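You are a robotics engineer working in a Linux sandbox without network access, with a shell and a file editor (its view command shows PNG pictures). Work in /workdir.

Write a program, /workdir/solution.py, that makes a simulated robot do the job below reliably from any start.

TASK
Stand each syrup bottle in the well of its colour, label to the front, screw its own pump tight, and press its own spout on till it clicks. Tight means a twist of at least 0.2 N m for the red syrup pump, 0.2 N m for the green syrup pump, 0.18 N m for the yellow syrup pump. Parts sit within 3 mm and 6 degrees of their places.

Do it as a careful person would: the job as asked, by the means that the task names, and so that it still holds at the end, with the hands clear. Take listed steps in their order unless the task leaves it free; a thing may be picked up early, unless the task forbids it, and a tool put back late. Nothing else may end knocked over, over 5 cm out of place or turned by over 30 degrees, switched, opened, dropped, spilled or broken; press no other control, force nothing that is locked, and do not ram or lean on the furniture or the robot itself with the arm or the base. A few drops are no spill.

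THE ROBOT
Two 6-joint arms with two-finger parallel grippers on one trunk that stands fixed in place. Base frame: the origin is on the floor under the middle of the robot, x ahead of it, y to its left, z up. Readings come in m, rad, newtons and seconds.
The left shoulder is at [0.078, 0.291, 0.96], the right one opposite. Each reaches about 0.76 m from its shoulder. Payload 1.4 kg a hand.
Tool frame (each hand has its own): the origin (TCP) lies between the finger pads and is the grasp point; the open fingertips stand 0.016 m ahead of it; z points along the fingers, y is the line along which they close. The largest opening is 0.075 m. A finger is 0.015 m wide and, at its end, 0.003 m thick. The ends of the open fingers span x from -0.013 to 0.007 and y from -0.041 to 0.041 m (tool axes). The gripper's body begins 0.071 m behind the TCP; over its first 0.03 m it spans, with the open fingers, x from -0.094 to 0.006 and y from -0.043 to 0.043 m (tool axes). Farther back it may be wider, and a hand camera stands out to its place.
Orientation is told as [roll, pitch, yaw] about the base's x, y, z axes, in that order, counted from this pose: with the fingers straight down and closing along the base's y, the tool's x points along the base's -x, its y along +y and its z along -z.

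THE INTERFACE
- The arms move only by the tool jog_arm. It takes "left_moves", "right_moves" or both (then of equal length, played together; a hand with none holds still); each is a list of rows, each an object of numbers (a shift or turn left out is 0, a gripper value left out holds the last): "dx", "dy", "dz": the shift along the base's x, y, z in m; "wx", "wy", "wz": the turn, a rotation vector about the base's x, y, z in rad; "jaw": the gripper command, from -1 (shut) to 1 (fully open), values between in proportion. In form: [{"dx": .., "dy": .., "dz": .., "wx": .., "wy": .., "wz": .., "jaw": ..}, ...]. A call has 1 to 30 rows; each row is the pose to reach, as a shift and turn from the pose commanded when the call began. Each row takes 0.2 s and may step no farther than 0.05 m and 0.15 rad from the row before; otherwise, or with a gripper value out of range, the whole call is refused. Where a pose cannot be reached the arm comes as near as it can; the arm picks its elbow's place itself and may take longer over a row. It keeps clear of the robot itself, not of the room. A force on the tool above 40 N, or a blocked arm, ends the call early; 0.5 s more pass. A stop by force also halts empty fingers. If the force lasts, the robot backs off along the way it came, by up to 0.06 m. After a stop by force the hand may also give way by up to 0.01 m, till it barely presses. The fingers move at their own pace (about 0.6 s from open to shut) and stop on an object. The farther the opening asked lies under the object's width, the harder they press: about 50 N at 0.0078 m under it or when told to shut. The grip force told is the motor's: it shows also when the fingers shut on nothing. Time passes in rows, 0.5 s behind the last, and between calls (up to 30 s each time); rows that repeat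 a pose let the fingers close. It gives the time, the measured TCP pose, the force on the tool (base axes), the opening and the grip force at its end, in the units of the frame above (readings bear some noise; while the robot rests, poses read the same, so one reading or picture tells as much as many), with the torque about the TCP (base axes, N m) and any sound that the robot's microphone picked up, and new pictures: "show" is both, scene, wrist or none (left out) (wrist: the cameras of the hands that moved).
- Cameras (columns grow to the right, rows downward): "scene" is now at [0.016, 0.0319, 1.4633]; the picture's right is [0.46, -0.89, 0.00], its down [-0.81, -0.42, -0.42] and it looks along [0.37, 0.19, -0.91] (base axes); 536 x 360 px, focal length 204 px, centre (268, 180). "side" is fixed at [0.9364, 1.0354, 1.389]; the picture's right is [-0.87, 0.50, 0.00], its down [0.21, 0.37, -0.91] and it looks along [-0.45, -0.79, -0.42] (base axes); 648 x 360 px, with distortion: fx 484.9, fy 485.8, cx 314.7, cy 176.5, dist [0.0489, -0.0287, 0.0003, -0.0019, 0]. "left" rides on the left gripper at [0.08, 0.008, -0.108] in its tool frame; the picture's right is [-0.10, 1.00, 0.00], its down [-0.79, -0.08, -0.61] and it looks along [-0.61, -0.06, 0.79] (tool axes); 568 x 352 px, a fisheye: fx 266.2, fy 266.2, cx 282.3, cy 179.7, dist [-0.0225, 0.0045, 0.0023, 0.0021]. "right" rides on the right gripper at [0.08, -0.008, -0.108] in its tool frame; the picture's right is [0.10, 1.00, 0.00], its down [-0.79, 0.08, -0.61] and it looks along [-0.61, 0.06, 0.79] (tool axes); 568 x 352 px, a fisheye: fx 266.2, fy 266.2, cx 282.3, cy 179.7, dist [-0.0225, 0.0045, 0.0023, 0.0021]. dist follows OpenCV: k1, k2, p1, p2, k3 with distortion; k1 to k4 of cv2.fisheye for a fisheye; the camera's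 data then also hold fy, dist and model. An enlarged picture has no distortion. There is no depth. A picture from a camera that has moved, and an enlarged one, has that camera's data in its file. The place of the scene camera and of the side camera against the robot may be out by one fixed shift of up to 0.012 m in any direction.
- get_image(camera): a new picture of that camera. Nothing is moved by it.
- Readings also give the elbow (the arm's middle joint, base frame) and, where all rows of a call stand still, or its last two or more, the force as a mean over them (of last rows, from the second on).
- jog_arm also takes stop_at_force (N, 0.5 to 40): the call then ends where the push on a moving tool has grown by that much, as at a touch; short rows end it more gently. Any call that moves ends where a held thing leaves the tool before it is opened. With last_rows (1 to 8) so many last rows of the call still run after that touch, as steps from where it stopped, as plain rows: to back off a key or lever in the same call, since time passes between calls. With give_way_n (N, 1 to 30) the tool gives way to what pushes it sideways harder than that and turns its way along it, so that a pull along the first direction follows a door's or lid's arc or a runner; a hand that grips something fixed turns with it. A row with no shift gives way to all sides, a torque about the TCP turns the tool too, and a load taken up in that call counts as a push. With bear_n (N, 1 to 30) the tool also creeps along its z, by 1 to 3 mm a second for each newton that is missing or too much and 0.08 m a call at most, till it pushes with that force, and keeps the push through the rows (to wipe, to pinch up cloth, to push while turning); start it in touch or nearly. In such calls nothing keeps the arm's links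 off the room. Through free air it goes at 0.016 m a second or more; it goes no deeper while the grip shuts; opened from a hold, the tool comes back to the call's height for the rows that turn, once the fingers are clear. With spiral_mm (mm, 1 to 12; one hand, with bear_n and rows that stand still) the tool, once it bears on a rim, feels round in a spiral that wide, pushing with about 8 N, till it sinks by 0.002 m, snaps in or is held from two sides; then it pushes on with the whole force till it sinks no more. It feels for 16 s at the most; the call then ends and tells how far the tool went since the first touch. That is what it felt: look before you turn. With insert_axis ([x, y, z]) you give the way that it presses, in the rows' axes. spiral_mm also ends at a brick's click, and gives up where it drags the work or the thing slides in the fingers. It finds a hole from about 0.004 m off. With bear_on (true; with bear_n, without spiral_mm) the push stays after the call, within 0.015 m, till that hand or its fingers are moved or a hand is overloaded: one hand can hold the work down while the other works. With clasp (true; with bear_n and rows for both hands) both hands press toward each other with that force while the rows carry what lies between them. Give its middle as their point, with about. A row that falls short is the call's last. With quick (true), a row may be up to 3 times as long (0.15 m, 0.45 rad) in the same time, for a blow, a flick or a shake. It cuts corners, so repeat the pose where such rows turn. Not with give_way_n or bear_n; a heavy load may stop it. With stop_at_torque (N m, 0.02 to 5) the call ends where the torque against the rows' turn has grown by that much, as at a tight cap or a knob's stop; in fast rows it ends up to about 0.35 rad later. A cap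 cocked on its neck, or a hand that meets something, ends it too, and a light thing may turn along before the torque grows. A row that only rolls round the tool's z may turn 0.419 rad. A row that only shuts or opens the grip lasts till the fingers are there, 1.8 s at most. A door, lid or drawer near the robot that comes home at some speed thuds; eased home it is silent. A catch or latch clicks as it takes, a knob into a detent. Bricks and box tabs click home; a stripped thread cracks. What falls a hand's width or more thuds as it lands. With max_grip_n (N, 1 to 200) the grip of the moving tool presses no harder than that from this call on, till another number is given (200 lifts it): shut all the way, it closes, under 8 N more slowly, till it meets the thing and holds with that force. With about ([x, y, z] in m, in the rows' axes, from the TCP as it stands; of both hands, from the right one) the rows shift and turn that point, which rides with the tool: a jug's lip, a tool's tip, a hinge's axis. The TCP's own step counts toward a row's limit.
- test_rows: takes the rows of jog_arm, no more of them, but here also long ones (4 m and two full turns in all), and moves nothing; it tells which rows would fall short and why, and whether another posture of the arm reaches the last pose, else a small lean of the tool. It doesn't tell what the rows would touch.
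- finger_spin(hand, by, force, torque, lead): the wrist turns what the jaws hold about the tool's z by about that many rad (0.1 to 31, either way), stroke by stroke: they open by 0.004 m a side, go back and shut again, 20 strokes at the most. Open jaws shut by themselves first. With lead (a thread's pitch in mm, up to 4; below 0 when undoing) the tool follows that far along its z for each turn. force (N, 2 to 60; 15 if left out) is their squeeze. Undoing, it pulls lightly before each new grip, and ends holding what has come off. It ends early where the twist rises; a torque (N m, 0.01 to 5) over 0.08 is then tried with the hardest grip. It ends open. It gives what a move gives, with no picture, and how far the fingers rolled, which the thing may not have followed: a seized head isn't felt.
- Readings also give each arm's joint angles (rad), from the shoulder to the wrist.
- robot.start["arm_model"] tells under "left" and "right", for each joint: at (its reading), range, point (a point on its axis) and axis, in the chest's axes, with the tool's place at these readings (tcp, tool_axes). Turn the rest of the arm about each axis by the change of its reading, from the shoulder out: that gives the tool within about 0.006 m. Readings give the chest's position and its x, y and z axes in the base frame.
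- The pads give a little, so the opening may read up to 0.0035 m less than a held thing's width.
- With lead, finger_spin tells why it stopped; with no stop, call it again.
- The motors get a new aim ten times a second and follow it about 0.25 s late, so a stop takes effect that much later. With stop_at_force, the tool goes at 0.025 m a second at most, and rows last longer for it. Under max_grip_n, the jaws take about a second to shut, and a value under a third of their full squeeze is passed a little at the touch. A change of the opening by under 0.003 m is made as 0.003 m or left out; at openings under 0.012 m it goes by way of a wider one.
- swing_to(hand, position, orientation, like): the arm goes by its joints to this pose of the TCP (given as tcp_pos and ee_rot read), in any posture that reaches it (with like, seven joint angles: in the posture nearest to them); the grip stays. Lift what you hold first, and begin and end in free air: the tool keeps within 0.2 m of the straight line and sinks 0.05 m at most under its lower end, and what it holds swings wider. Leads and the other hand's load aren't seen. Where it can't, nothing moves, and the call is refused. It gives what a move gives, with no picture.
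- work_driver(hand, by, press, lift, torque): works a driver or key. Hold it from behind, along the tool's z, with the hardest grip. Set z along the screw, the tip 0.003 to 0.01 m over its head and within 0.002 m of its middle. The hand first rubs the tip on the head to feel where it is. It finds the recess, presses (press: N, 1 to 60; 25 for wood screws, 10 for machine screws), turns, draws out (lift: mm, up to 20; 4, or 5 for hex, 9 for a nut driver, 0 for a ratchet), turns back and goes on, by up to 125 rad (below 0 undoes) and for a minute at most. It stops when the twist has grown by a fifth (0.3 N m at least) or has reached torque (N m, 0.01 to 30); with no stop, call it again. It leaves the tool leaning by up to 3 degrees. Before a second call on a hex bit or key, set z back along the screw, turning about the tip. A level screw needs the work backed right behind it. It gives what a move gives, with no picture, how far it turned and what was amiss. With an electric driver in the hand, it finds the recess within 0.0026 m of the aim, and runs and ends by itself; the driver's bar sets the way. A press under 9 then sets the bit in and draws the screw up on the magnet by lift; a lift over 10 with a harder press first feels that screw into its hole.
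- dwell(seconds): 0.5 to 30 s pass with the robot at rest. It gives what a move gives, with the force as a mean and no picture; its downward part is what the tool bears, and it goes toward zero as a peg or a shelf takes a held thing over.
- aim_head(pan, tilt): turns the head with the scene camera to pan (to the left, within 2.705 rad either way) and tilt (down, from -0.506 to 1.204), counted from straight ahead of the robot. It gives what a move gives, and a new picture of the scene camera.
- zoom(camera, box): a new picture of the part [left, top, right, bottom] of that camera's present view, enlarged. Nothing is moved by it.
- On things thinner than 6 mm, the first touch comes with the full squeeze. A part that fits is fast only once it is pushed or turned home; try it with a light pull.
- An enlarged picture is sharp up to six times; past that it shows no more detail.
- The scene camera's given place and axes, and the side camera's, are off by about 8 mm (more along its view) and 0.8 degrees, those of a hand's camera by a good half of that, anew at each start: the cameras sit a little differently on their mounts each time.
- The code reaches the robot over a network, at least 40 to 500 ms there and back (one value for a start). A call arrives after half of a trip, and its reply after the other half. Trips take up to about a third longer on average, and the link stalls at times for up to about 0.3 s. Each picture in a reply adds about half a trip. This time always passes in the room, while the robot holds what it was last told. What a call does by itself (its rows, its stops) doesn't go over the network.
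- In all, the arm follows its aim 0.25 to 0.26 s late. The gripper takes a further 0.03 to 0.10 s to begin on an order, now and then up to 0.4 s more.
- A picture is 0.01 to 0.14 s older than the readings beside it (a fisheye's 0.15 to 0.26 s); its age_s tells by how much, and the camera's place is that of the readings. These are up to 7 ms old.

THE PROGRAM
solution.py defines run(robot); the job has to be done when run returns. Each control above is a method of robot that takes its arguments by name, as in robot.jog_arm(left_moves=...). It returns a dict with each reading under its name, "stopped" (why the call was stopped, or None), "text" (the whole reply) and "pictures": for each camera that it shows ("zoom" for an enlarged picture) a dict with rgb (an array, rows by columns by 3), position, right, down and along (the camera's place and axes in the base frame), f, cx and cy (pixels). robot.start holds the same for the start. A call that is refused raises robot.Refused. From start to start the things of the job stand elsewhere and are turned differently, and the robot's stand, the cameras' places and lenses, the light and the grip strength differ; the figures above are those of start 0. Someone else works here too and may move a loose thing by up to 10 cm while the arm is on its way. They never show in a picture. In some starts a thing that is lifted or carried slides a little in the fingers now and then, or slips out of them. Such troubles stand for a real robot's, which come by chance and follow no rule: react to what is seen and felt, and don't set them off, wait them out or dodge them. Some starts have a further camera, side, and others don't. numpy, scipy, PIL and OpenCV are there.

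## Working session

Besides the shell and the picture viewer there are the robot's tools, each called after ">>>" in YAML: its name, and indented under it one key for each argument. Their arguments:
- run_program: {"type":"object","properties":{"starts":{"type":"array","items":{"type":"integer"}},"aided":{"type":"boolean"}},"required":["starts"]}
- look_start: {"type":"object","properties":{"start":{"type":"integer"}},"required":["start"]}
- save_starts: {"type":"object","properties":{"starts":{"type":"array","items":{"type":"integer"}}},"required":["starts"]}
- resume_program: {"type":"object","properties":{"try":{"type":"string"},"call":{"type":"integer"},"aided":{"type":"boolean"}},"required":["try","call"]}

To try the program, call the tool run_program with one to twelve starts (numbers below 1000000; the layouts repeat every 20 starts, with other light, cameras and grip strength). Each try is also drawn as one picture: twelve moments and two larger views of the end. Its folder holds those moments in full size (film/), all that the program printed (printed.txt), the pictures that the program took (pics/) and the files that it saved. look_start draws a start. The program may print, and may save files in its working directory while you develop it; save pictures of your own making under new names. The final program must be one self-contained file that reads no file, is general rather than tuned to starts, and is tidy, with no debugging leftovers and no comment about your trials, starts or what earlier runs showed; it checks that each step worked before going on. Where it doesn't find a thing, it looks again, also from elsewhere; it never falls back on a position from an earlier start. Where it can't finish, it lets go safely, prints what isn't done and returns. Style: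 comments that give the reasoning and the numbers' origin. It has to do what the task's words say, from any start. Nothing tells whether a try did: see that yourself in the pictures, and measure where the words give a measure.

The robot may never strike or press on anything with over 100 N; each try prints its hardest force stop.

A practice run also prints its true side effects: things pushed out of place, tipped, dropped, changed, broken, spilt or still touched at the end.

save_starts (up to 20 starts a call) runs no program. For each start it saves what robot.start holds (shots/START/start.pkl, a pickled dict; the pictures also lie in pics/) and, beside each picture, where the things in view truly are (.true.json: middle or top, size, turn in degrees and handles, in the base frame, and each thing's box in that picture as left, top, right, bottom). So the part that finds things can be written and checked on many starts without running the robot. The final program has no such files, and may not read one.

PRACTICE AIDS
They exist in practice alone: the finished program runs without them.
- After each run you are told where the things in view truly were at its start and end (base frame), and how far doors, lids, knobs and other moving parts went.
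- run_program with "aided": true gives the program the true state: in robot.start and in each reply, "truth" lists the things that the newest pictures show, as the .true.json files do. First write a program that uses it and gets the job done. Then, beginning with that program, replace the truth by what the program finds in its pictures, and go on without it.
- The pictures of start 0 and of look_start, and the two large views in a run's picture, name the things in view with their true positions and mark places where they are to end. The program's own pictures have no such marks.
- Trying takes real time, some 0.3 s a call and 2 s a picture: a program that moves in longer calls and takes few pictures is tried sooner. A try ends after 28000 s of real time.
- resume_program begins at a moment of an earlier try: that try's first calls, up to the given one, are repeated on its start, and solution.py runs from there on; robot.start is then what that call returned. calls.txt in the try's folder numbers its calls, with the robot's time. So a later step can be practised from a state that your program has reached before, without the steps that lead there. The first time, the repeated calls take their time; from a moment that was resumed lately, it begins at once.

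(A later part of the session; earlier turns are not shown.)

```bash
cd /workdir && sed -n 1,420p solution.py
```

```text
"""Stands three syrup bottles in their wells, screws their pumps tight and clicks their spouts on.

Every thing has a shape model, whose outline is fitted to enlarged pictures. The head's camera
finds the things. The arms are soft and their readings are out by more than the parts' play, so
near its goal a hand measures with its own camera both where it is against that goal and how its
load lies in the fingers, and closes in by small steps. Where one grip can't take a part all the
way, the part is set down and taken anew. A step that fails raises a Setback: the hand gets clear,
the things are found again, and the step is planned afresh.
"""

import contextlib
import copy
import itertools
from collections import namedtuple

import cv2
import numpy as np
from scipy.spatial.transform import Rotation

MM = 1e-3
DEG = np.pi / 180
COLOURS = ("red", "green", "yellow")
UP = np.array([0.0, 0.0, 1.0])


class Setback(Exception):
    """A step has not worked."""


# ---------------------------------------------------------------- poses (4 x 4 matrices)

def turn(vector):
    return Rotation.from_rotvec(vector).as_matrix()


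def turn_vector(matrix):
    return Rotation.from_matrix(matrix[:3, :3]).as_rotvec()


def squared(axes):
    """The rotation that is nearest to these rounded axes."""
    left, _, right = np.linalg.svd(axes)
    return left @ right


def frame(place=(0, 0, 0), axes=np.eye(3)):
    pose = np.eye(4)
    pose[:3, :3], pose[:3, 3] = axes, place
    return pose


def upright(place, yaw=0.0):
    return frame(place, turn(yaw * UP))


def inverse(pose):
    return frame(-pose[:3, :3].T @ pose[:3, 3], pose[:3, :3].T)


def carry(pose, points):
    return np.asarray(points) @ pose[:3, :3].T + pose[:3, 3]


def each(matrices, vectors):
    return (matrices @ vectors[..., None])[..., 0]


def raised(pose, height):
    return frame(height * UP) @ pose


def offset(start, end):
    """The shift and the turn (about the pose's own origin, in base axes) between two poses."""
    return np.r_[end[:3, 3] - start[:3, 3], turn_vector(end[:3, :3] @ start[:3, :3].T)]


def nudged(poses, by):
    poses = poses.copy()
    poses[..., :3, 3] += by[:3]
    poses[..., :3, :3] = turn(by[3:]) @ poses[..., :3, :3]
    return poses


def between(path, shift, angle):
    """Poses along a path, without its first, no farther apart than this shift and angle."""
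    poses = []
    for start, end in zip(path, path[1:]):
        steps = max(1, int(np.ceil(max(np.divide(apart(start, end), (shift, angle))))))
        poses += [nudged(start, offset(start, end) * (k + 1) / steps) for k in range(steps)]
    return poses


def unit(vector):
    return vector / np.linalg.norm(vector, axis=-1, keepdims=True)


def wrap(angle):
    return (angle + np.pi) % (2 * np.pi) - np.pi


def heading(angle):
    return np.array([np.cos(angle), np.sin(angle), 0.0])


def yaw_of(pose):
    """The turn about the vertical of a pose that is nearly upright."""
    return np.arctan2(pose[1, 0] - pose[0, 1], pose[0, 0] + pose[1, 1])


def level(pose, like=np.eye(4)):
    """The pose without its lean: upright, or in the posture of another."""
    return upright(pose[:3, 3], yaw_of(pose @ inverse(like))) @ frame(axes=like[:3, :3])


def swing(start, end):
    """The smallest rotation that takes one direction to another."""
    axis = np.cross(unit(start), unit(end))
    size = np.linalg.norm(axis)
    return turn(axis * np.arctan2(size, unit(start) @ unit(end)) / max(size, 1e-12))


def apart(a, b):
    """The distance and the angle between two poses."""
    return np.linalg.norm(a[:3, 3] - b[:3, 3]), np.linalg.norm(turn_vector(inverse(a) @ b))




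# ---------------------------------------------------------------- the things' shapes
#
# A shape is a list of convex pieces, each a cloud of points with a paint. All sizes are in mm,
# measured in enlarged pictures. A thing's z is up and its x points from its front to its back.
# A piece hides the outline of the pieces of its own and of lower layers. One with a `facing`
# is flat and shows from that side only. A "cover" only hides. Two paints are mere lines, which
# hide nothing: "edge" stands for any contrast at all, and "rim" for a thin bright line.

Piece = namedtuple("Piece", "points paint layer facing")
LINES = ("edge", "rim")

TABLE = 0.730
TRAY = TABLE + 4 * MM           # a tray's floor
STAND_TOP = TABLE + 37 * MM
RACK_TOP = TABLE + 103 * MM
PITCH = 85 * MM                 # of the wells, and of the rack's holes
WELL_DEPTH = 28 * MM
BOTTLE_WIDTH = 48 * MM
BOTTLE_HEIGHT = 120 * MM
COLLAR_WIDTH = 33 * MM
TUBE_LENGTH = 95 * MM           # below the collar's lower edge, the pump's origin
PUMP_LOOSE = 114 * MM           # the pump's origin over the bottle's foot, on the thread's start
PUMP_TIGHT = 105 * MM           # and three turns later
SPOUT_HOME = 34 * MM
HEAD_WIDTH = 28 * MM


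def piece(points, paint, layer=0, facing=None):
    return Piece(np.array(points, float) * MM, paint, layer, facing)


def ring(radius, z, square=0.0):
    """A circle, or with `square` a square of that half-width whose corners have that radius."""
    angles = (np.arange(48) + 0.5) * np.pi / 24
    around = np.c_[np.cos(angles), np.sin(angles)]
    return np.c_[around * radius + np.sign(around) * max(square - radius, 0), np.full(48, z)]


def drum(radius, low, high):
    return np.vstack([ring(radius, low), ring(radius, high)])


def rod(start, end, radius):
    circle = ring(radius, 0) @ swing(UP, np.subtract(end, start)).T
    return np.vstack([circle + start, circle + end])


def box(xs, ys, zs):
    return np.array(list(itertools.product(xs, ys, zs)), float)


def placed(shape, pose, paint=None, rise=0):
    """A shape as a part of a larger one."""
    return [Piece(carry(pose, p.points), paint or p.paint, p.layer + rise,
                  None if p.facing is None else pose[:3, :3] @ p.facing) for p in shape]


def well(colour):
    """Where a bottle's foot belongs, seen from the middle of the stand's top."""
    return frame([0, (1 - COLOURS.index(colour)) * PITCH, -WELL_DEPTH])


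def holes():
    """Where pumps hang, seen from the middle of the rack's top."""
    return [frame([k * PITCH, 0, 0]) for k in (-1, 0, 1)]


def stand_shape():
    shape = [piece(box((-40.9, 40.9), (-123.9, 123.9), (-27.5, 0)), "wood"),
             piece(box((-40.9, 40.9), (-123.9, 123.9), (0,)), "edge", 1)]
    for colour in COLOURS:
        y = well(colour)[1, 3] / MM
        shape += [piece(box((-24.85, 24.85), (y - 24.85, y + 24.85), (0,)), "edge", 2),
                  piece(box((-39, -29), (y - 27, y + 27), (0.4,)), colour, 2),
                  piece(box((-41.4,), (y - 26.8, y + 26.8), (-22.6, -5)), colour, 2, (-1, 0, 0))]
    return shape


def bottle_shape(colour, state):
    """A bottle that is "seated" in a well, "standing" or "lying" on a top, or "held"."""
    low = {"seated": WELL_DEPTH / MM, "standing": 1, "lying": 0.5, "held": 2.2}[state]
    body = np.vstack([ring(7.3, low, 24.1), ring(7.3, 88, 24.1), ring(13, 103)])
    shape = [piece(body, "glass"), piece(drum(13, 103, 120), "glass"),
             piece(box((-24.2,), (-16.9, 16.9), (38.3, 81.8)), colour, 2, (-1, 0, 0))]
    mouth = piece(ring(12, 120), "rim", 1)
    # Where the foot touches a top, it makes a bright line. Else its thick floor shows better.
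    return shape + {"seated": [mouth], "lying": [],
                    "standing": [mouth, piece(ring(7.3, -0.3, 22.8), "rim", 1)],
                    "held": [mouth, piece(ring(5, 4.5, 21.9), "glass", 1)]}[state]


def pump_shape(colour, whole=True):
    """The pump, or the part that shows above the rack or a bottle."""
    shape = [piece(drum(16.6, 0, 18.05), colour, 1),
             piece(drum(9.1, 18, 24.05), colour, 1),
             piece(ring(16.6, 18.05), "edge", 2),
             piece(drum(6.5, 24, 34.05), "white", 2),
             piece(np.vstack([drum(4, 34, 42), ring(2.8, 43.7)]), "white", 2)]
    if whole:
        shape += [piece(drum(3, -95, -24), "white"),
                  piece(np.vstack([drum(7, -17, 0), ring(3, -24)]), "cover")]
    return shape


def spout_shape(colour):
    return [piece(drum(7.9, 0, 10.8), colour),
            piece(np.vstack([drum(13.95, 10.8, 19.9), ring(12, 21.9)]), colour),
            piece(ring(12, 21.9), "edge", 1),
            piece(rod((-12, 0, 15.95), (-35.3, 0, 15.2), 3.8), colour),
            piece(rod((-35.3, 0, 15.5), (-40.1, 0, 8.9), 3.7), colour)]


def rack_shape():
    shape = [piece(box((-118, 118), (-22, 22), (-6.3, 0)), "white", 1),
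             piece(box((-118, 118), (-22, 22), (0,)), "edge", 2)]
    shape += [piece(carry(hole, ring(8.5, 0) * MM) / MM, "edge", 2) for hole in holes()]
    return shape + [piece(box((118 * end, 112 * end), (-22, 22), (-99, -6.3)), "white")
                    for end in (-1, 1)]


def finger_shape(opening):
    """Both fingers in the tool's frame: the thin end, and the wedge behind it."""
    shape = []
    for side in (-1, 1):
        def cut(z, back, inner, outer):
            return box((back, 5), side * (opening / MM / 2 + np.array([inner, outer])), (z,))
        knee = cut(-11, -31, 1, 7.7)
        shape += [piece(np.vstack([cut(16, -6, 0.1, 2.8), cut(2, -18.5, 0.1, 4), knee]), "black"),
                  piece(np.vstack([knee, cut(-50, -63, 2.9, 23.8)]), "black")]
    return shape


def outline(shape, eye, step):
    """Points on the shape's edges as they show from `eye`, about `step` apart.

    Gives the points, their tangents and their paints. A convex piece's edge is the hull of its
    picture; that is taken through a lens aimed at the shape, so that no point lies behind it.
    """
    lens = swing(UP, unit(np.vstack([p.points for p in shape if p.paint != "cover"]) - eye).mean(0))

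    def flat(points):
        rays = (points - eye) @ lens
        return rays[:, :2] / np.maximum(rays[:, 2:], 1e-3)

    loops = []
    for p in shape:
        ahead = (unit(p.points - eye) @ lens[:, 2]).min() > 0.05
        if ahead and (p.facing is None or unit(eye - p.points.mean(0)) @ p.facing > 0.15):
            hull = cv2.convexHull(np.float32(flat(p.points) * 1e3), returnPoints=False)[:, 0]
            loop = p.points[np.r_[hull, hull[0]]]
            corners = flat(loop)
            outward = unit(np.diff(corners, axis=0) @ [[0, -1], [1, 0]] + 1e-12)
            loops.append((p, loop, outward, (outward * corners[1:]).sum(1)))
    points, tangents, paints = [np.zeros((0, 3))], [np.zeros((0, 3))], []
    for p, loop, _, _ in loops:
        if p.paint == "cover":
            continue
        run = np.r_[0, np.cumsum(np.linalg.norm(np.diff(loop, axis=0), axis=1))]
        stops = np.arange(step / 2, run[-1], step)
        side = np.searchsorted(run, stops) - 1
        along = unit(loop[side + 1] - loop[side])
        spots = loop[side] + along * (stops - run[side])[:, None]
        seen = np.ones(len(spots), bool)
        margin = 0.5 * MM / np.linalg.norm(spots.mean(0) - eye)
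        for other, _, outward, reach in loops:
            if other is not p and other.layer >= p.layer and other.paint not in LINES:
                seen &= (flat(spots) @ outward.T - reach).max(1) > margin
        points.append(spots[seen])
        tangents.append(along[seen])
        paints += [p.paint] * seen.sum()
    return np.vstack(points), np.vstack(tangents), np.array(paints)




# ---------------------------------------------------------------- fitting shapes to pictures

Fit = namedtuple("Fit", "pose score shown merit")
PAINTS = COLOURS + ("wood", "glass", "rim", "white", "black")
SEARCHED = 160          # outline points that a coarse search scores
NO_FIT = Fit(None, 0.0, 0.0, -np.inf)


def ramp(values, low, high):
    return np.clip((values - low) / (high - low), 0, 1)


def sample(image, pixels):
    return cv2.remap(image, np.float32(pixels), None, cv2.INTER_LINEAR,
                     borderMode=cv2.BORDER_REPLICATE)


def freedom(lean, yaw, across, height, pivot, axes=np.eye(3)):
    """How far a pose may be out, as one-sigma twists in the thing's own frame.

    The amounts go by `axes`; `lean` and `across` may be pairs, for the first two of them.
    """
    both = np.ones(2)
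    twists = np.kron(np.eye(2), axes) * np.r_[lean * both, yaw, across * both, height]
    twists[3:, :3] = np.cross(pivot, twists[:3, :3].T).T
    return twists


def twisted(pose, twist):
    return pose @ frame(twist[3:], turn(twist[:3]))


def camera_of(picture):
    return frame(picture["position"],
                 squared(np.c_[picture["right"], picture["down"], picture["along"]]))


class View:
    """A picture without distortion, taken from `eye`. Shapes are posed in the camera's frame."""

    def __init__(self, picture):
        self.focal = picture["f"]
        self.centre = np.array([picture["cx"], picture["cy"]]) - 0.5
        self.eye = camera_of(picture)
        self.rgb = cv2.GaussianBlur(np.float32(picture["rgb"]), (0, 0), 0.8)
        self.size = np.array(self.rgb.shape[1::-1])
        self.open = np.ones(self.rgb.shape[:2], np.uint8)
        self.maps = self.paint_maps()

    def paint_maps(self):
        """For each paint, a picture that is higher by about 1 inside it than outside."""
        # The table, the card and the floor are grey, which tells the light's cast.
        pixels = self.rgb[::4, ::4].reshape(-1, 3)
        top, low = pixels.max(1), pixels.min(1)
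        grey = pixels[(low > 45) & (top < 240) & (low > 0.8 * top)]
        cast = np.median(grey / grey.mean(1, keepdims=True), 0) if len(grey) > 200 else np.ones(3)
        r, g, b = cv2.split(self.rgb / np.float32(cast))
        top, low = np.maximum(np.maximum(r, g), b) + 8, np.minimum(np.minimum(r, g), b) + 8
        # Hue is the colour's lead over the other channels as a share of the brightness, so
        # shade leaves it alone. The pink trays reach 0.3 in red. The wood is near 0.27 in yellow,
        # and so is a yellow top that mirrors the lamp, so both count as partly yellow.
        warm = (np.minimum(r, g) - b) / top
        tan = ramp(r - g, -0.04 * top, 0.02 * top)
        return {"red": ramp((r - np.maximum(g, b)) / top, 0.3, 0.5) * ramp(warm, 0.3, 0.2),
                "green": ramp((g - np.maximum(r, b)) / top, 0.1, 0.3),
                "yellow": (0.4 * ramp(warm, 0.1, 0.25) + 0.6 * ramp(warm, 0.3, 0.52)) * tan,
                "pink": ramp((r - g) / top, 0.08, 0.2) * ramp(warm, 0.1, 0.04),
                "grey": ramp(low / top, 0.75, 0.9),
                "wood": ramp(warm, 0.06, 0.18) * tan,
                # Frosted glass adds a white haze, which lifts the darkest channel by a tenth.
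                "glass": np.log(low) / 0.12,
                "rim": np.log(low) / 0.1,
                "white": np.log(low) / 0.5,
                "black": -np.log(top) / 0.6}

    def project(self, points):
        return points[..., :2] / np.maximum(points[..., 2:], 1e-3) * self.focal + self.centre

    def pixels(self, spots):
        return self.project(carry(inverse(self.eye), spots))

    def spot(self, pixel, height):
        """The point of this height in the base frame that a pixel shows."""
        ray = self.eye[:3, :3] @ np.r_[(pixel - self.centre) / self.focal, 1]
        return self.eye[:3, 3] + ray * (height - self.eye[2, 3]) / min(ray[2], -1e-3)

    def without(self, shape, pose, margin):
        """The mask of what can be seen, less this shape and a margin around it."""
        mask = self.open.copy()
        for p in shape:
            points = carry(pose, p.points)
            if points[:, 2].min() > 0.01:
                hull = cv2.convexHull(np.int32(self.project(points)))
                cv2.fillConvexPoly(mask, hull, 0)
                width = 2 * margin * self.focal / points[:, 2].mean()
                cv2.polylines(mask, [hull], True, 0, max(1, int(width)))
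        return mask

    def unmasked(self):
        view = copy.copy(self)
        view.open = np.ones_like(self.open)
        return view

    def hide(self, shape, pose, margin=1.5 * MM):
        """Leaves what lies behind this shape out of all later fits."""
        self.open = self.without(shape, pose, margin)

    def blobs(self, paint, mask):
        """The middle pixels of the patches of this paint."""
        _, _, stats, middles = cv2.connectedComponentsWithStats(mask * (self.maps[paint] > 0.5))
        return middles[1:][stats[1:, cv2.CC_STAT_AREA] >= 20]

    def shows(self, pixels):
        spots = np.clip(np.int32(pixels + 0.5), 0, self.size - 1)
        inside = ((pixels > 2) & (pixels < self.size - 3)).all(-1)
        return inside & (self.open[spots[..., 1], spots[..., 0]] > 0)
```

>>> run_program:
  starts: [172,173,174,175,176,177,178,179,180,181,182,166]

```text
start 172: the program ran to its end; ended at 1838 s after 814 calls; force stops 0; side effects: none; picture: runs/052_start172/film.png
truly, at the start (base frame, m): syrup stand middle [0.48, 0.168, 0.749], turned -113.0 degrees; red syrup bottle middle [0.435, 0.455, 0.794], turned -90.0 degrees; green syrup bottle middle [0.52, 0.375, 0.794], turned -90.0 degrees; yellow syrup bottle middle [0.35, 0.375, 0.794], turned -90.0 degrees; red syrup pump middle [0.535, -0.13, 0.807], turned -87.0 degrees; red pump spout middle [0.358, -0.054, 0.745], turned -87.0 degrees; green syrup pump middle [0.365, -0.138, 0.807], turned -87.0 degrees; green pump spout middle [0.443, -0.05, 0.745], turned -87.0 degrees; yellow syrup pump middle [0.45, -0.134, 0.807], turned -87.0 degrees; yellow pump spout middle [0.528, -0.046, 0.745], turned -87.0 degrees; syrup pump tray middle [0.448, -0.092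, 0.781], turned -87.0 degrees; syrup bottle tray middle [0.435, 0.415, 0.735], turned -90.0 degrees
truly, at the end (base frame, m): syrup stand middle [0.481, 0.168, 0.749], turned -113.0 degrees; red syrup bottle middle [0.513, 0.247, 0.799], turned -114.0 degrees; green syrup bottle middle [0.481, 0.168, 0.799], turned -114.0 degrees; yellow syrup bottle middle [0.447, 0.089, 0.799], turned -113.0 degrees; red syrup pump middle [0.513, 0.247, 0.818], turned -69.0 degrees; red pump spout middle [0.5, 0.253, 0.889], turned -113.0 degrees; green syrup pump middle [0.481, 0.168, 0.818], turned -39.0 degrees; green pump spout middle [0.467, 0.174, 0.889], turned -112.0 degrees; yellow syrup pump middle [0.447, 0.089, 0.818], turned -52.0 degrees; yellow pump spout middle [0.434, 0.095, 0.889], turned -112.0 degrees; syrup bottle tray middle [0.435, 0.415, 0.736], turned -90.0 degrees
All three bottles are done.

start 173: the program ran to its end; ended at 1802 s after 838 calls; force stops 0; side effects: none; picture: runs/052_start173/film.png
truly, at the start (base frame, m): syrup stand middle [0.476, 0.057, 0.749], turned -150.0 degrees; red syrup bottle middle [0.487, 0.363, 0.794], turned -104.0 degrees; green syrup bottle middle [0.551, 0.265, 0.794], turned -104.0 degrees; yellow syrup bottle middle [0.386, 0.305, 0.794], turned -104.0 degrees; red syrup pump middle [0.573, -0.227, 0.807], turned -95.0 degrees; red pump spout middle [0.408, -0.128, 0.745], turned -95.0 degrees; green syrup pump middle [0.404, -0.212, 0.807], turned -95.0 degrees; green pump spout middle [0.493, -0.135, 0.745], turned -95.0 degrees; yellow syrup pump middle [0.488, -0.219, 0.807], turned -95.0 degrees; yellow pump spout middle [0.578, -0.143, 0.745], turned -95.0 degrees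; syrup bottle tray middle [0.478, 0.324, 0.735], turned -104.0 degrees; syrup pump tray middle [0.492, -0.177, 0.781], turned -95.0 degrees
truly, at the end (base frame, m): syrup stand middle [0.476, 0.057, 0.749], turned -150.0 degrees; red syrup bottle middle [0.55, 0.099, 0.799], turned -151.0 degrees; green syrup bottle middle [0.476, 0.057, 0.799], turned -152.0 degrees; yellow syrup bottle middle [0.402, 0.014, 0.799], turned -151.0 degrees; red syrup pump middle [0.55, 0.099, 0.818], turned -61.0 degrees; red pump spout middle [0.542, 0.111, 0.889], turned -150.0 degrees; green syrup pump middle [0.476, 0.057, 0.818], turned -47.0 degrees; green pump spout middle [0.469, 0.069, 0.889], turned -150.0 degrees; yellow syrup pump middle [0.402, 0.014, 0.818], turned -46.0 degrees; yellow pump spout middle [0.395, 0.027, 0.889], turned -151.0 degrees; syrup bottle tray middle [0.478, 0.324, 0.736], turned -104.0 degrees
All three bottles are done.

start 174: the program ran to its end; ended at 1737 s after 898 calls; force stops 0; side effects: none; picture: runs/052_start174/film.png
truly, at the start (base frame, m): syrup stand middle [0.497, 0.172, 0.749], turned -100.0 degrees; red syrup bottle middle [0.475, 0.461, 0.794], turned -175.0 degrees; green syrup bottle middle [0.549, 0.389, 0.794], turned -86.0 degrees; yellow syrup bottle middle [0.379, 0.378, 0.794], turned -86.0 degrees; red syrup pump middle [0.584, -0.123, 0.807], turned -87.0 degrees; red pump spout middle [0.407, -0.048, 0.745], turned -87.0 degrees; green syrup pump middle [0.414, -0.132, 0.807], turned -87.0 degrees; green pump spout middle [0.499, -0.049, 0.745], turned 72.0 degrees; yellow syrup pump middle [0.499, -0.127, 0.807], turned -87.0 degrees; yellow pump spout middle [0.577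, -0.039, 0.745], turned -87.0 degrees; syrup bottle tray middle [0.462, 0.424, 0.735], turned -86.0 degrees
truly, at the end (base frame, m): syrup stand middle [0.497, 0.173, 0.749], turned -100.0 degrees; red syrup bottle middle [0.511, 0.256, 0.799], turned -101.0 degrees; green syrup bottle middle [0.497, 0.173, 0.799], turned -100.0 degrees; yellow syrup bottle middle [0.482, 0.088, 0.799], turned -100.0 degrees; red syrup pump middle [0.511, 0.256, 0.818], turned -56.0 degrees; red pump spout middle [0.497, 0.259, 0.889], turned -100.0 degrees; green syrup pump middle [0.497, 0.173, 0.818], turned -100.0 degrees; green pump spout middle [0.483, 0.175, 0.889], turned -100.0 degrees; yellow syrup pump middle [0.482, 0.088, 0.818], turned -54.0 degrees; yellow pump spout middle [0.467, 0.091, 0.889], turned -100.0 degrees; syrup bottle tray middle [0.462, 0.424, 0.735], turned -86.0 degrees
no arm can take the red pump to its place
no arm can take the red pump to its place
All three bottles are done.

start 175: the program ran to its end; ended at 1843 s after 891 calls; force stops 0; side effects: none; picture: runs/052_start175/film.png
truly, at the start (base frame, m): syrup stand middle [0.432, 0.065, 0.749], turned 29.0 degrees; red syrup bottle middle [0.475, 0.369, 0.794], turned -95.0 degrees; green syrup bottle middle [0.552, 0.282, 0.794], turned -95.0 degrees; yellow syrup bottle middle [0.383, 0.297, 0.794], turned -95.0 degrees; red syrup pump middle [0.588, -0.212, 0.807], turned -84.0 degrees; red pump spout middle [0.407, -0.146, 0.745], turned -84.0 degrees; green syrup pump middle [0.419, -0.229, 0.807], turned -84.0 degrees; green pump spout middle [0.492, -0.137, 0.745], turned -84.0 degrees; yellow syrup pump middle [0.503, -0.22, 0.807],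 turned -84.0 degrees; yellow pump spout middle [0.576, -0.128, 0.745], turned -84.0 degrees; syrup pump tray middle [0.499, -0.179, 0.781], turned -84.0 degrees; syrup bottle tray middle [0.471, 0.329, 0.735], turned -95.0 degrees
truly, at the end (base frame, m): syrup stand middle [0.432, 0.065, 0.749], turned 29.0 degrees; red syrup bottle middle [0.358, 0.024, 0.799], turned 26.0 degrees; green syrup bottle middle [0.432, 0.065, 0.799], turned 27.0 degrees; yellow syrup bottle middle [0.507, 0.106, 0.799], turned 29.0 degrees; red syrup pump middle [0.358, 0.024, 0.818], turned -65.0 degrees; red pump spout middle [0.365, 0.011, 0.889], turned 29.0 degrees; green syrup pump middle [0.432, 0.065, 0.818], turned -50.0 degrees; green pump spout middle [0.439, 0.052, 0.889], turned 29.0 degrees; yellow syrup pump middle [0.507, 0.106, 0.818], turned -59.0 degrees; yellow pump spout middle [0.514, 0.093, 0.889], turned 29.0 degrees; syrup bottle tray middle [0.471, 0.329, 0.736], turned -95.0 degrees
the green pump has slipped out of the fingers
All three bottles are done.

start 176: the program ran to its end; ended at 1782 s after 841 calls; force stops 0; side effects: none; picture: runs/052_start176/film.png
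truly, at the start (base frame, m): syrup stand middle [0.476, 0.056, 0.749], turned -120.0 degrees; red syrup bottle middle [0.502, 0.348, 0.794], turned -95.0 degrees; green syrup bottle middle [0.58, 0.261, 0.794], turned -95.0 degrees; yellow syrup bottle middle [0.411, 0.275, 0.794], turned -95.0 degrees; red syrup pump middle [0.574, -0.238, 0.807], turned -89.0 degrees; red pump spout middle [0.399, -0.158, 0.745], turned -89.0 degrees; green syrup pump middle [0.404, -0.242, 0.807], turned -89.0 degrees; green pump spout middle [0.484, -0.156, 0.745], turned -89.0 degrees; yellow syrup pump middle [0.489, -0.24, 0.807], turned -89.0 degrees; yellow pump spout middle [0.569, -0.154, 0.745], turned -89.0 degrees; syrup bottle tray middle [0.499, 0.308, 0.735], turned -95.0 degrees
truly, at the end (base frame, m): syrup stand middle [0.476, 0.056, 0.749], turned -120.0 degrees; red syrup bottle middle [0.518, 0.13, 0.799], turned -121.0 degrees; green syrup bottle middle [0.476, 0.055, 0.799], turned -120.0 degrees; yellow syrup bottle middle [0.434, -0.017, 0.799], turned -120.0 degrees; red syrup pump middle [0.518, 0.13, 0.818], turned -91.0 degrees; red pump spout middle [0.505, 0.137, 0.889], turned -120.0 degrees; green syrup pump middle [0.476, 0.055, 0.818], turned -46.0 degrees; green pump spout middle [0.463, 0.062, 0.889], turned -117.0 degrees; yellow syrup pump middle [0.434, -0.017, 0.818], turned -45.0 degrees; yellow pump spout middle [0.421, -0.01, 0.889], turned -119.0 degrees; syrup bottle tray middle [0.499, 0.308, 0.736], turned -95.0 degrees
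the green spout is on its stem, but has not clicked
All three bottles are done.

start 177: the program ran to its end; ended at 1842 s after 871 calls; force stops 0; side effects: none; picture: runs/052_start177/film.png
truly, at the start (base frame, m): syrup stand middle [0.435, 0.083, 0.749], turned 35.0 degrees; red syrup bottle middle [0.477, 0.369, 0.794], turned -93.0 degrees; green syrup bottle middle [0.558, 0.285, 0.794], turned -93.0 degrees; yellow syrup bottle middle [0.389, 0.293, 0.794], turned -93.0 degrees; red syrup pump middle [0.569, -0.188, 0.807], turned -75.0 degrees; red pump spout middle [0.38, -0.153, 0.745], turned -75.0 degrees; green syrup pump middle [0.405, -0.233, 0.807], turned -75.0 degrees; green pump spout middle [0.462, -0.13, 0.745], turned -75.0 degrees; yellow syrup pump middle [0.487, -0.211, 0.807], turned -75.0 degrees; yellow pump spout middle [0.544, -0.108, 0.745], turned -75.0 degrees; syrup pump tray middle [0.476, -0.17, 0.781], turned -75.0 degrees; syrup bottle tray middle [0.475, 0.329, 0.735], turned -93.0 degrees
truly, at the end (base frame, m): syrup stand middle [0.435, 0.084, 0.749], turned 35.0 degrees; red syrup bottle middle [0.365, 0.035, 0.799], turned 33.0 degrees; green syrup bottle middle [0.435, 0.083, 0.799], turned 34.0 degrees; yellow syrup bottle middle [0.506, 0.132, 0.799], turned 34.0 degrees; red syrup pump middle [0.365, 0.035, 0.818], turned -57.0 degrees; red pump spout middle [0.373, 0.023, 0.889], turned 35.0 degrees; green syrup pump middle [0.435, 0.083, 0.818], turned -56.0 degrees; green pump spout middle [0.444, 0.072, 0.889], turned 35.0 degrees; yellow syrup pump middle [0.506, 0.132, 0.818], turned 18.0 degrees; yellow pump spout middle [0.514, 0.12, 0.889], turned 36.0 degrees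; syrup bottle tray middle [0.475, 0.329, 0.736], turned -93.0 degrees
All three bottles are done.

start 178: the program ran to its end; ended at 1806 s after 912 calls; force stops 0; side effects: none; picture: runs/052_start178/film.png
truly, at the start (base frame, m): syrup stand middle [0.483, 0.059, 0.749], turned 148.0 degrees; red syrup bottle middle [0.495, 0.352, 0.794], turned -94.0 degrees; green syrup bottle middle [0.575, 0.267, 0.794], turned -94.0 degrees; yellow syrup bottle middle [0.405, 0.278, 0.794], turned -94.0 degrees; red syrup pump middle [0.581, -0.222, 0.807], turned -93.0 degrees; red pump spout middle [0.413, -0.129, 0.745], turned -93.0 degrees; green syrup pump middle [0.412, -0.213, 0.807], turned -93.0 degrees; green pump spout middle [0.498, -0.133, 0.745], turned -93.0 degrees; yellow syrup pump middle [0.497, -0.217, 0.807], turned -93.0 degrees; yellow pump spout middle [0.583, -0.138, 0.745], turned -93.0 degrees; syrup pump tray middle [0.499, -0.175, 0.781], turned -93.0 degrees; syrup bottle tray middle [0.493, 0.312, 0.735], turned -94.0 degrees
truly, at the end (base frame, m): syrup stand middle [0.483, 0.06, 0.749], turned 148.0 degrees; red syrup bottle middle [0.555, 0.014, 0.799], turned 148.0 degrees; green syrup bottle middle [0.483, 0.06, 0.799], turned 146.0 degrees; yellow syrup bottle middle [0.411, 0.104, 0.799], turned 146.0 degrees; red syrup pump middle [0.555, 0.014, 0.818], turned -93.0 degrees; red pump spout middle [0.562, 0.027, 0.889], turned 150.0 degrees; green syrup pump middle [0.483, 0.06, 0.818], turned -49.0 degrees; green pump spout middle [0.491, 0.072, 0.889], turned 149.0 degrees; yellow syrup pump middle [0.411, 0.104, 0.818], turned -50.0 degrees; yellow pump spout middle [0.418, 0.117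, 0.889], turned 149.0 degrees; syrup bottle tray middle [0.493, 0.312, 0.736], turned -94.0 degrees
All three bottles are done.

start 179: the program ran to its end; ended at 1955 s after 950 calls; force stops 0; side effects: none; picture: runs/052_start179/film.png
truly, at the start (base frame, m): syrup stand middle [0.521, 0.067, 0.749], turned -139.0 degrees; red syrup bottle middle [0.481, 0.357, 0.794], turned -99.0 degrees; green syrup bottle middle [0.553, 0.265, 0.794], turned -99.0 degrees; yellow syrup bottle middle [0.385, 0.291, 0.794], turned -99.0 degrees; red syrup pump middle [0.576, -0.239, 0.807], turned -92.0 degrees; red pump spout middle [0.407, -0.148, 0.745], turned -92.0 degrees; green syrup pump middle [0.406, -0.232, 0.807], turned -92.0 degrees; green pump spout middle [0.492, -0.152, 0.745], turned -92.0 degrees; yellow syrup pump middle [0.491, -0.236, 0.807], turned -92.0 degrees; yellow pump spout middle [0.577, -0.155, 0.745], turned -92.0 degrees; syrup pump tray middle [0.493, -0.194, 0.781], turned -92.0 degrees; syrup bottle tray middle [0.475, 0.318, 0.735], turned -99.0 degrees
truly, at the end (base frame, m): syrup stand middle [0.521, 0.067, 0.749], turned -139.0 degrees; red syrup bottle middle [0.586, 0.123, 0.799], turned -139.0 degrees; green syrup bottle middle [0.521, 0.066, 0.799], turned -140.0 degrees; yellow syrup bottle middle [0.458, 0.01, 0.799], turned -140.0 degrees; red syrup pump middle [0.586, 0.123, 0.818], turned -66.0 degrees; red pump spout middle [0.576, 0.134, 0.889], turned -136.0 degrees; green syrup pump middle [0.521, 0.066, 0.818], turned -50.0 degrees; green pump spout middle [0.512, 0.078, 0.889], turned -139.0 degrees; yellow syrup pump middle [0.458, 0.01, 0.818], turned -50.0 degrees; yellow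 pump spout middle [0.448, 0.021, 0.889], turned -138.0 degrees; syrup bottle tray middle [0.475, 0.318, 0.736], turned -99.0 degrees
no arm can take the red pump to its place
no arm can take the red pump to its place
the rack is not where it was
the red spout is on its stem, but has not clicked
the green spout is on its stem, but has not clicked
All three bottles are done.

start 180: the program ran to its end; ended at 1902 s after 903 calls; force stops 0; side effects: none; picture: runs/052_start180/film.png
truly, at the start (base frame, m): syrup stand middle [0.437, 0.131, 0.749], turned -140.0 degrees; red syrup bottle middle [0.436, 0.424, 0.794], turned -83.0 degrees; green syrup bottle middle [0.531, 0.356, 0.794], turned -83.0 degrees; yellow syrup bottle middle [0.363, 0.334, 0.794], turned -83.0 degrees; red syrup pump middle [0.532, -0.193, 0.807], turned -90.0 degrees; red pump spout middle [0.36, -0.108, 0.745], turned -90.0 degrees; green syrup pump middle [0.362, -0.192, 0.807], turned -90.0 degrees; green pump spout middle [0.473, -0.108, 0.745], turned 173.0 degrees; yellow syrup pump middle [0.447, -0.192, 0.807], turned -90.0 degrees; yellow pump spout middle [0.53, -0.109, 0.745], turned -90.0 degrees; syrup bottle tray middle [0.442, 0.384, 0.735], turned -83.0 degrees; syrup pump tray middle [0.448, -0.15, 0.781], turned -90.0 degrees
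truly, at the end (base frame, m): syrup stand middle [0.437, 0.131, 0.749], turned -140.0 degrees; red syrup bottle middle [0.503, 0.185, 0.799], turned -140.0 degrees; green syrup bottle middle [0.437, 0.131, 0.799], turned -141.0 degrees; yellow syrup bottle middle [0.372, 0.076, 0.799], turned -140.0 degrees; red syrup pump middle [0.503, 0.185, 0.818], turned -34.0 degrees; red pump spout middle [0.493, 0.196, 0.889], turned -140.0 degrees; green syrup pump middle [0.437, 0.131, 0.818], turned -51.0 degrees; green pump spout middle [0.428, 0.142, 0.889], turned -140.0 degrees; yellow syrup pump middle [0.372, 0.076, 0.818], turned -50.0 degrees; yellow pump spout middle [0.362, 0.087, 0.889], turned -139.0 degrees; syrup bottle tray middle [0.442, 0.384, 0.736], turned -83.0 degrees
no arm can take the red pump to its place
no arm can take the red pump to its place
the red spout is on its stem, but has not clicked
the green spout is not where it was
All three bottles are done.

start 181: the program ran to its end; ended at 1821 s after 872 calls; force stops 0; side effects: none; picture: runs/052_start181/film.png
truly, at the start (base frame, m): syrup stand middle [0.419, 0.119, 0.749], turned 162.0 degrees; red syrup bottle middle [0.431, 0.446, 0.794], turned -77.0 degrees; green syrup bottle middle [0.532, 0.387, 0.794], turned -77.0 degrees; yellow syrup bottle middle [0.366, 0.349, 0.794], turned -77.0 degrees; red syrup pump middle [0.518, -0.133, 0.807], turned -87.0 degrees; red pump spout middle [0.342, -0.058, 0.745], turned -87.0 degrees; green syrup pump middle [0.349, -0.141, 0.807], turned -87.0 degrees; green pump spout middle [0.427, -0.053, 0.745], turned -87.0 degrees; yellow syrup pump middle [0.433, -0.137, 0.807], turned -87.0 degrees;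 yellow pump spout middle [0.512, -0.049, 0.745], turned -87.0 degrees; syrup pump tray middle [0.431, -0.095, 0.781], turned -87.0 degrees; syrup bottle tray middle [0.44, 0.407, 0.735], turned -77.0 degrees
truly, at the end (base frame, m): syrup stand middle [0.419, 0.119, 0.749], turned 162.0 degrees; red syrup bottle middle [0.5, 0.092, 0.799], turned 162.0 degrees; green syrup bottle middle [0.419, 0.119, 0.799], turned 160.0 degrees; yellow syrup bottle middle [0.338, 0.145, 0.799], turned 159.0 degrees; red syrup pump middle [0.5, 0.092, 0.818], turned -94.0 degrees; red pump spout middle [0.504, 0.106, 0.889], turned 163.0 degrees; green syrup pump middle [0.419, 0.119, 0.818], turned -34.0 degrees; green pump spout middle [0.424, 0.133, 0.889], turned 163.0 degrees; yellow syrup pump middle [0.338, 0.145, 0.818], turned -35.0 degrees; yellow pump spout middle [0.342, 0.159, 0.889], turned 163.0 degrees; syrup bottle tray middle [0.44, 0.407, 0.736], turned -77.0 degrees
the red spout is not where it was
All three bottles are done.

start 182: the program ran to its end; ended at 1648 s after 827 calls; force stops 0; side effects: none; picture: runs/052_start182/film.png
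truly, at the start (base frame, m): syrup stand middle [0.493, 0.066, 0.749], turned -119.0 degrees; red syrup bottle middle [0.478, 0.369, 0.794], turned -101.0 degrees; green syrup bottle middle [0.547, 0.274, 0.794], turned -101.0 degrees; yellow syrup bottle middle [0.38, 0.306, 0.794], turned -101.0 degrees; red syrup pump middle [0.568, -0.222, 0.807], turned -86.0 degrees; red pump spout middle [0.389, -0.152, 0.745], turned -86.0 degrees; green syrup pump middle [0.398, -0.236, 0.807], turned -86.0 degrees; green pump spout middle [0.474, -0.145, 0.745], turned -86.0 degrees; yellow syrup pump middle [0.483, -0.229, 0.807], turned -86.0 degrees; yellow pump spout middle [0.559, -0.139, 0.745], turned -86.0 degrees; syrup bottle tray middle [0.471, 0.329, 0.735], turned -101.0 degrees; syrup pump tray middle [0.48, -0.187, 0.781], turned -86.0 degrees
truly, at the end (base frame, m): syrup stand middle [0.493, 0.066, 0.749], turned -119.0 degrees; red syrup bottle middle [0.535, 0.14, 0.799], turned -120.0 degrees; green syrup bottle middle [0.493, 0.066, 0.799], turned -120.0 degrees; yellow syrup bottle middle [0.452, -0.008, 0.799], turned -120.0 degrees; red syrup pump middle [0.535, 0.14, 0.818], turned -31.0 degrees; red pump spout middle [0.522, 0.147, 0.889], turned -121.0 degrees; green syrup pump middle [0.493, 0.066, 0.818], turned -60.0 degrees; green pump spout middle [0.48, 0.073, 0.889], turned -120.0 degrees; yellow syrup pump middle [0.452, -0.008, 0.818], turned -60.0 degrees; yellow pump spout middle [0.439, -0.001, 0.889], turned -120.0 degrees; syrup bottle tray middle [0.471, 0.329, 0.735], turned -101.0 degrees
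All three bottles are done.

start 166: the program ran to its end; ended at 1942 s after 897 calls; force stops 0; side effects: none; picture: runs/052_start166/film.png
truly, at the start (base frame, m): syrup stand middle [0.441, 0.068, 0.749], turned -65.0 degrees; red syrup bottle middle [0.474, 0.365, 0.794], turned -88.0 degrees; green syrup bottle middle [0.563, 0.288, 0.794], turned -88.0 degrees; yellow syrup bottle middle [0.393, 0.281, 0.794], turned -88.0 degrees; red syrup pump middle [0.574, -0.229, 0.807], turned -86.0 degrees; red pump spout middle [0.397, -0.156, 0.745], turned -86.0 degrees; green syrup pump middle [0.405, -0.239, 0.807], turned -86.0 degrees; green pump spout middle [0.482, -0.15, 0.745], turned -86.0 degrees; yellow syrup pump middle [0.49, -0.234, 0.807], turned -86.0 degrees; yellow pump spout middle [0.567, -0.145, 0.745], turned -86.0 degrees; syrup pump tray middle [0.487, -0.192, 0.781], turned -86.0 degrees; syrup bottle tray middle [0.476, 0.325, 0.735], turned -88.0 degrees
truly, at the end (base frame, m): syrup stand middle [0.441, 0.068, 0.749], turned -65.0 degrees; red syrup bottle middle [0.405, 0.145, 0.799], turned -67.0 degrees; green syrup bottle middle [0.441, 0.069, 0.799], turned -67.0 degrees; yellow syrup bottle middle [0.478, -0.008, 0.799], turned -66.0 degrees; red syrup pump middle [0.405, 0.145, 0.818], turned -22.0 degrees; red pump spout middle [0.392, 0.139, 0.889], turned -64.0 degrees; green syrup pump middle [0.441, 0.069, 0.818], turned -52.0 degrees; green pump spout middle [0.428, 0.062, 0.889], turned -65.0 degrees; yellow syrup pump middle [0.478, -0.008, 0.818], turned -51.0 degrees; yellow pump spout middle [0.465, -0.014, 0.889], turned -65.0 degrees; syrup bottle tray middle [0.476, 0.325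, 0.735], turned -88.0 degrees; syrup pump tray middle [0.488, -0.193, 0.782], turned -86.0 degrees
All three bottles are done.
```

View /workdir/runs/052_start175/film.png

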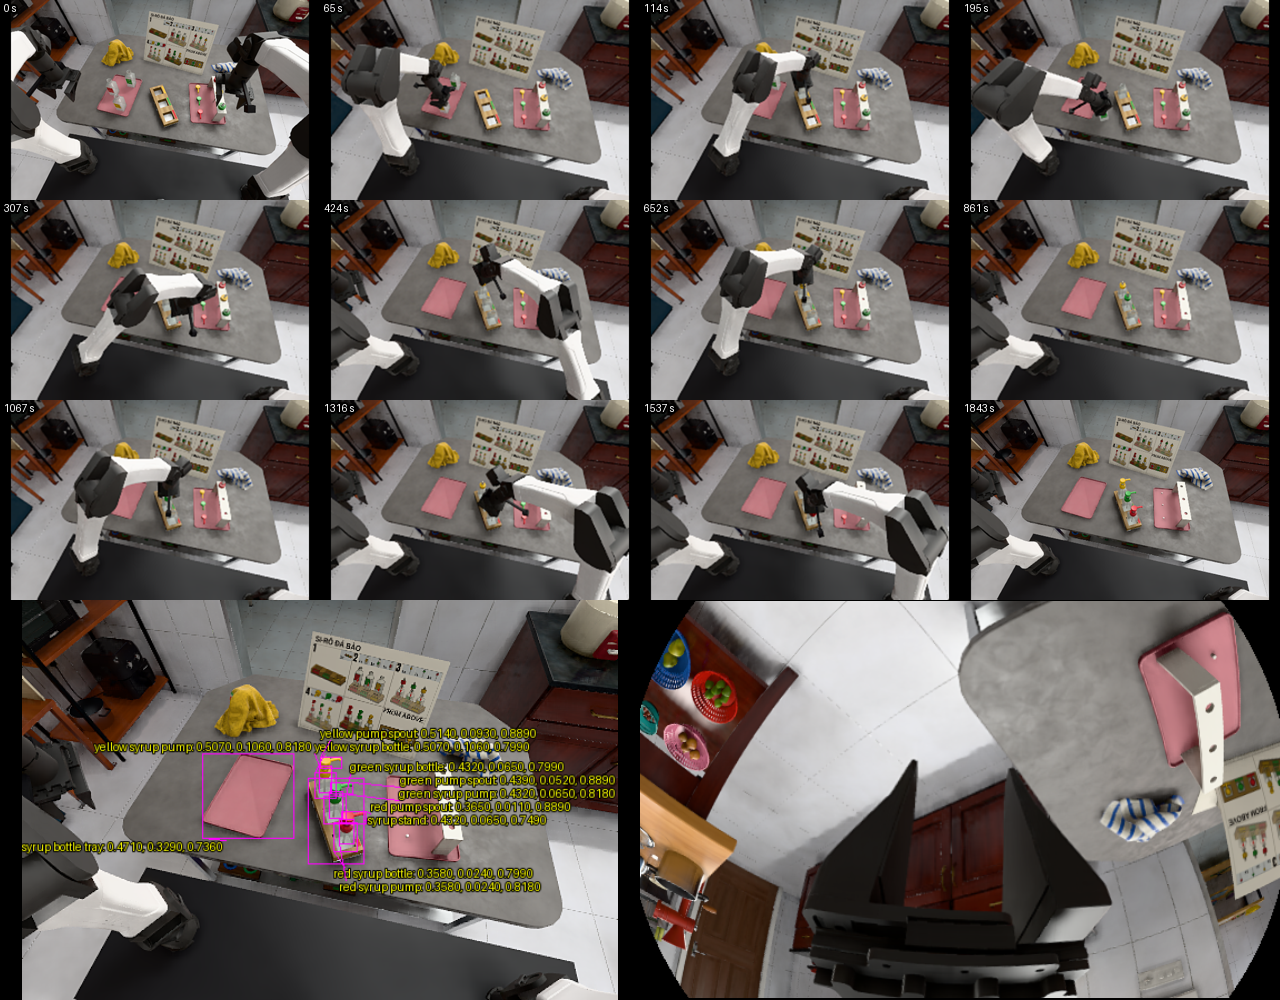

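```bash
cd /workdir && ls runs/052_start175 runs/052_start175/pics | head -40; cat runs/052_start175/printed.txt; grep -n "no arm can" -B40 -A12 solution.py | sed -n 1,140p
```

```text
runs/052_start175:
calls.txt
film
film.png
pics
printed.txt
solution.py

runs/052_start175/pics:
000_left.json
000_left.png
000_right.json
000_right.png
000_scene.json
000_scene.png
000_side.json
000_side.png
003_zoom.json
003_zoom.png
006_zoom.json
006_zoom.png
011_zoom.json
011_zoom.png
013_zoom.json
013_zoom.png
016_scene.json
016_scene.png
017_zoom.json
017_zoom.png
018_zoom.json
018_zoom.png
019_zoom.json
019_zoom.png
020_zoom.json
020_zoom.png
022_zoom.json
022_zoom.png
023_zoom.json
023_zoom.png
026_zoom.json
the green pump has slipped out of the fingers
All three bottles are done.
1074-        raise Setback(f"there is no place for {thing}")
1075-    kind = KINDS[thing.kind]
1076-    tilts = {**kind.tilts, **STEEP_TILTS} if thing.lying else kind.tilts
1077-    angles = list(itertools.product(kind.headings, tilts))
1078-    grips = np.array([[grip_on(thing.kind, *np.radians([*pair, lean])) for pair in angles]
1079-                      for lean in kind.leans])
1080-    ways = list(itertools.product(arms, angles))
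1081-    tolls = np.array([kind.headings[azimuth] + tilts[tilt] for _, (azimuth, tilt) in ways])
1082-
1083-    def costs(places, choices=grips[0], hands=arms):
1084-        """Indexed by place and by way."""
1085-        poses = (np.array([place.pose for place in places])[:, None] @ choices).reshape(-1, 4, 4)
1086-        # With a steep grip the camera would not see a seat.
1087-        steep = thing.lying & (abs(tilt_of(choices)) > (max(kind.tilts) + 15) * DEG)
1088-        barred = np.where(np.outer([bool(place.seat) for place in places], steep), np.inf, 0)
1089-        return np.hstack([strain(arm, poses, kind, columns).reshape(barred.shape) + barred
1090-                          for arm in hands])
1091-
1092-    holders = [arm for arm in arms if arm.load is thing]
1093-    if holders:
1094-        held = inverse(holders[0].hold)
1095-    else:
1096-        leaning = np.vstack([costs([thing], choices) + abs(lean) / 4
1097-                             for lean, choices in zip(kind.leans, grips)])
1098-        taking = leaning.min(0) + tolls + [3 * thing.failed_ways.count(way) for way in ways]
1099-
1100-    def first_carry(places, placing):
1101-        extra = np.array([[place.cost] for place in places])
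1102-        return costs(places, held[None], holders) + extra if holders else taking + placing + extra
1103-
1104-    ending = costs(goals)
1105-    places, total = goals, first_carry(goals, ending)
1106-    if rests and total.min() > RELAY_COST:
1107-        resting, ending = costs(rests), ending + [[goal.cost] for goal in goals]
1108-        onward, stopping = ending, resting + [[rest.cost] for rest in rests]
1109-        for _ in range(2):
1110-            remaining = RELAY_COST + (resting + tolls + onward.min(0)).min(1, keepdims=True)
1111-            onward = np.vstack([ending, stopping + remaining])
1112-        places, total = goals + rests, np.vstack([total, first_carry(rests, resting) + remaining])
1113-    if not np.isfinite(total.min()):
1114:        raise Setback(f"no arm can take {thing} to its place")
1115-    place, way = np.unravel_index(total.argmin(), total.shape)
1116-    if holders:
1117-        return Leg(holders[0], held, places[place], None)
1118-    grip = grips[leaning[:, way].argmin(), way % len(angles)]
1119-    return Leg(ways[way][0], grip, places[place], ways[way])
1120-
1121-
1122-def best_stroke(arms, pump, columns):
1123-    """The arm, the tilt and the first and last azimuth for strokes that turn a pump clockwise."""
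1124-    options = []
1125-    for arm, tilt in itertools.product(arms, np.radians(range(15, 50, 5))):
1126-        azimuths = bearing(arm, pump.pose) + np.radians(range(120, -125, -5))
```

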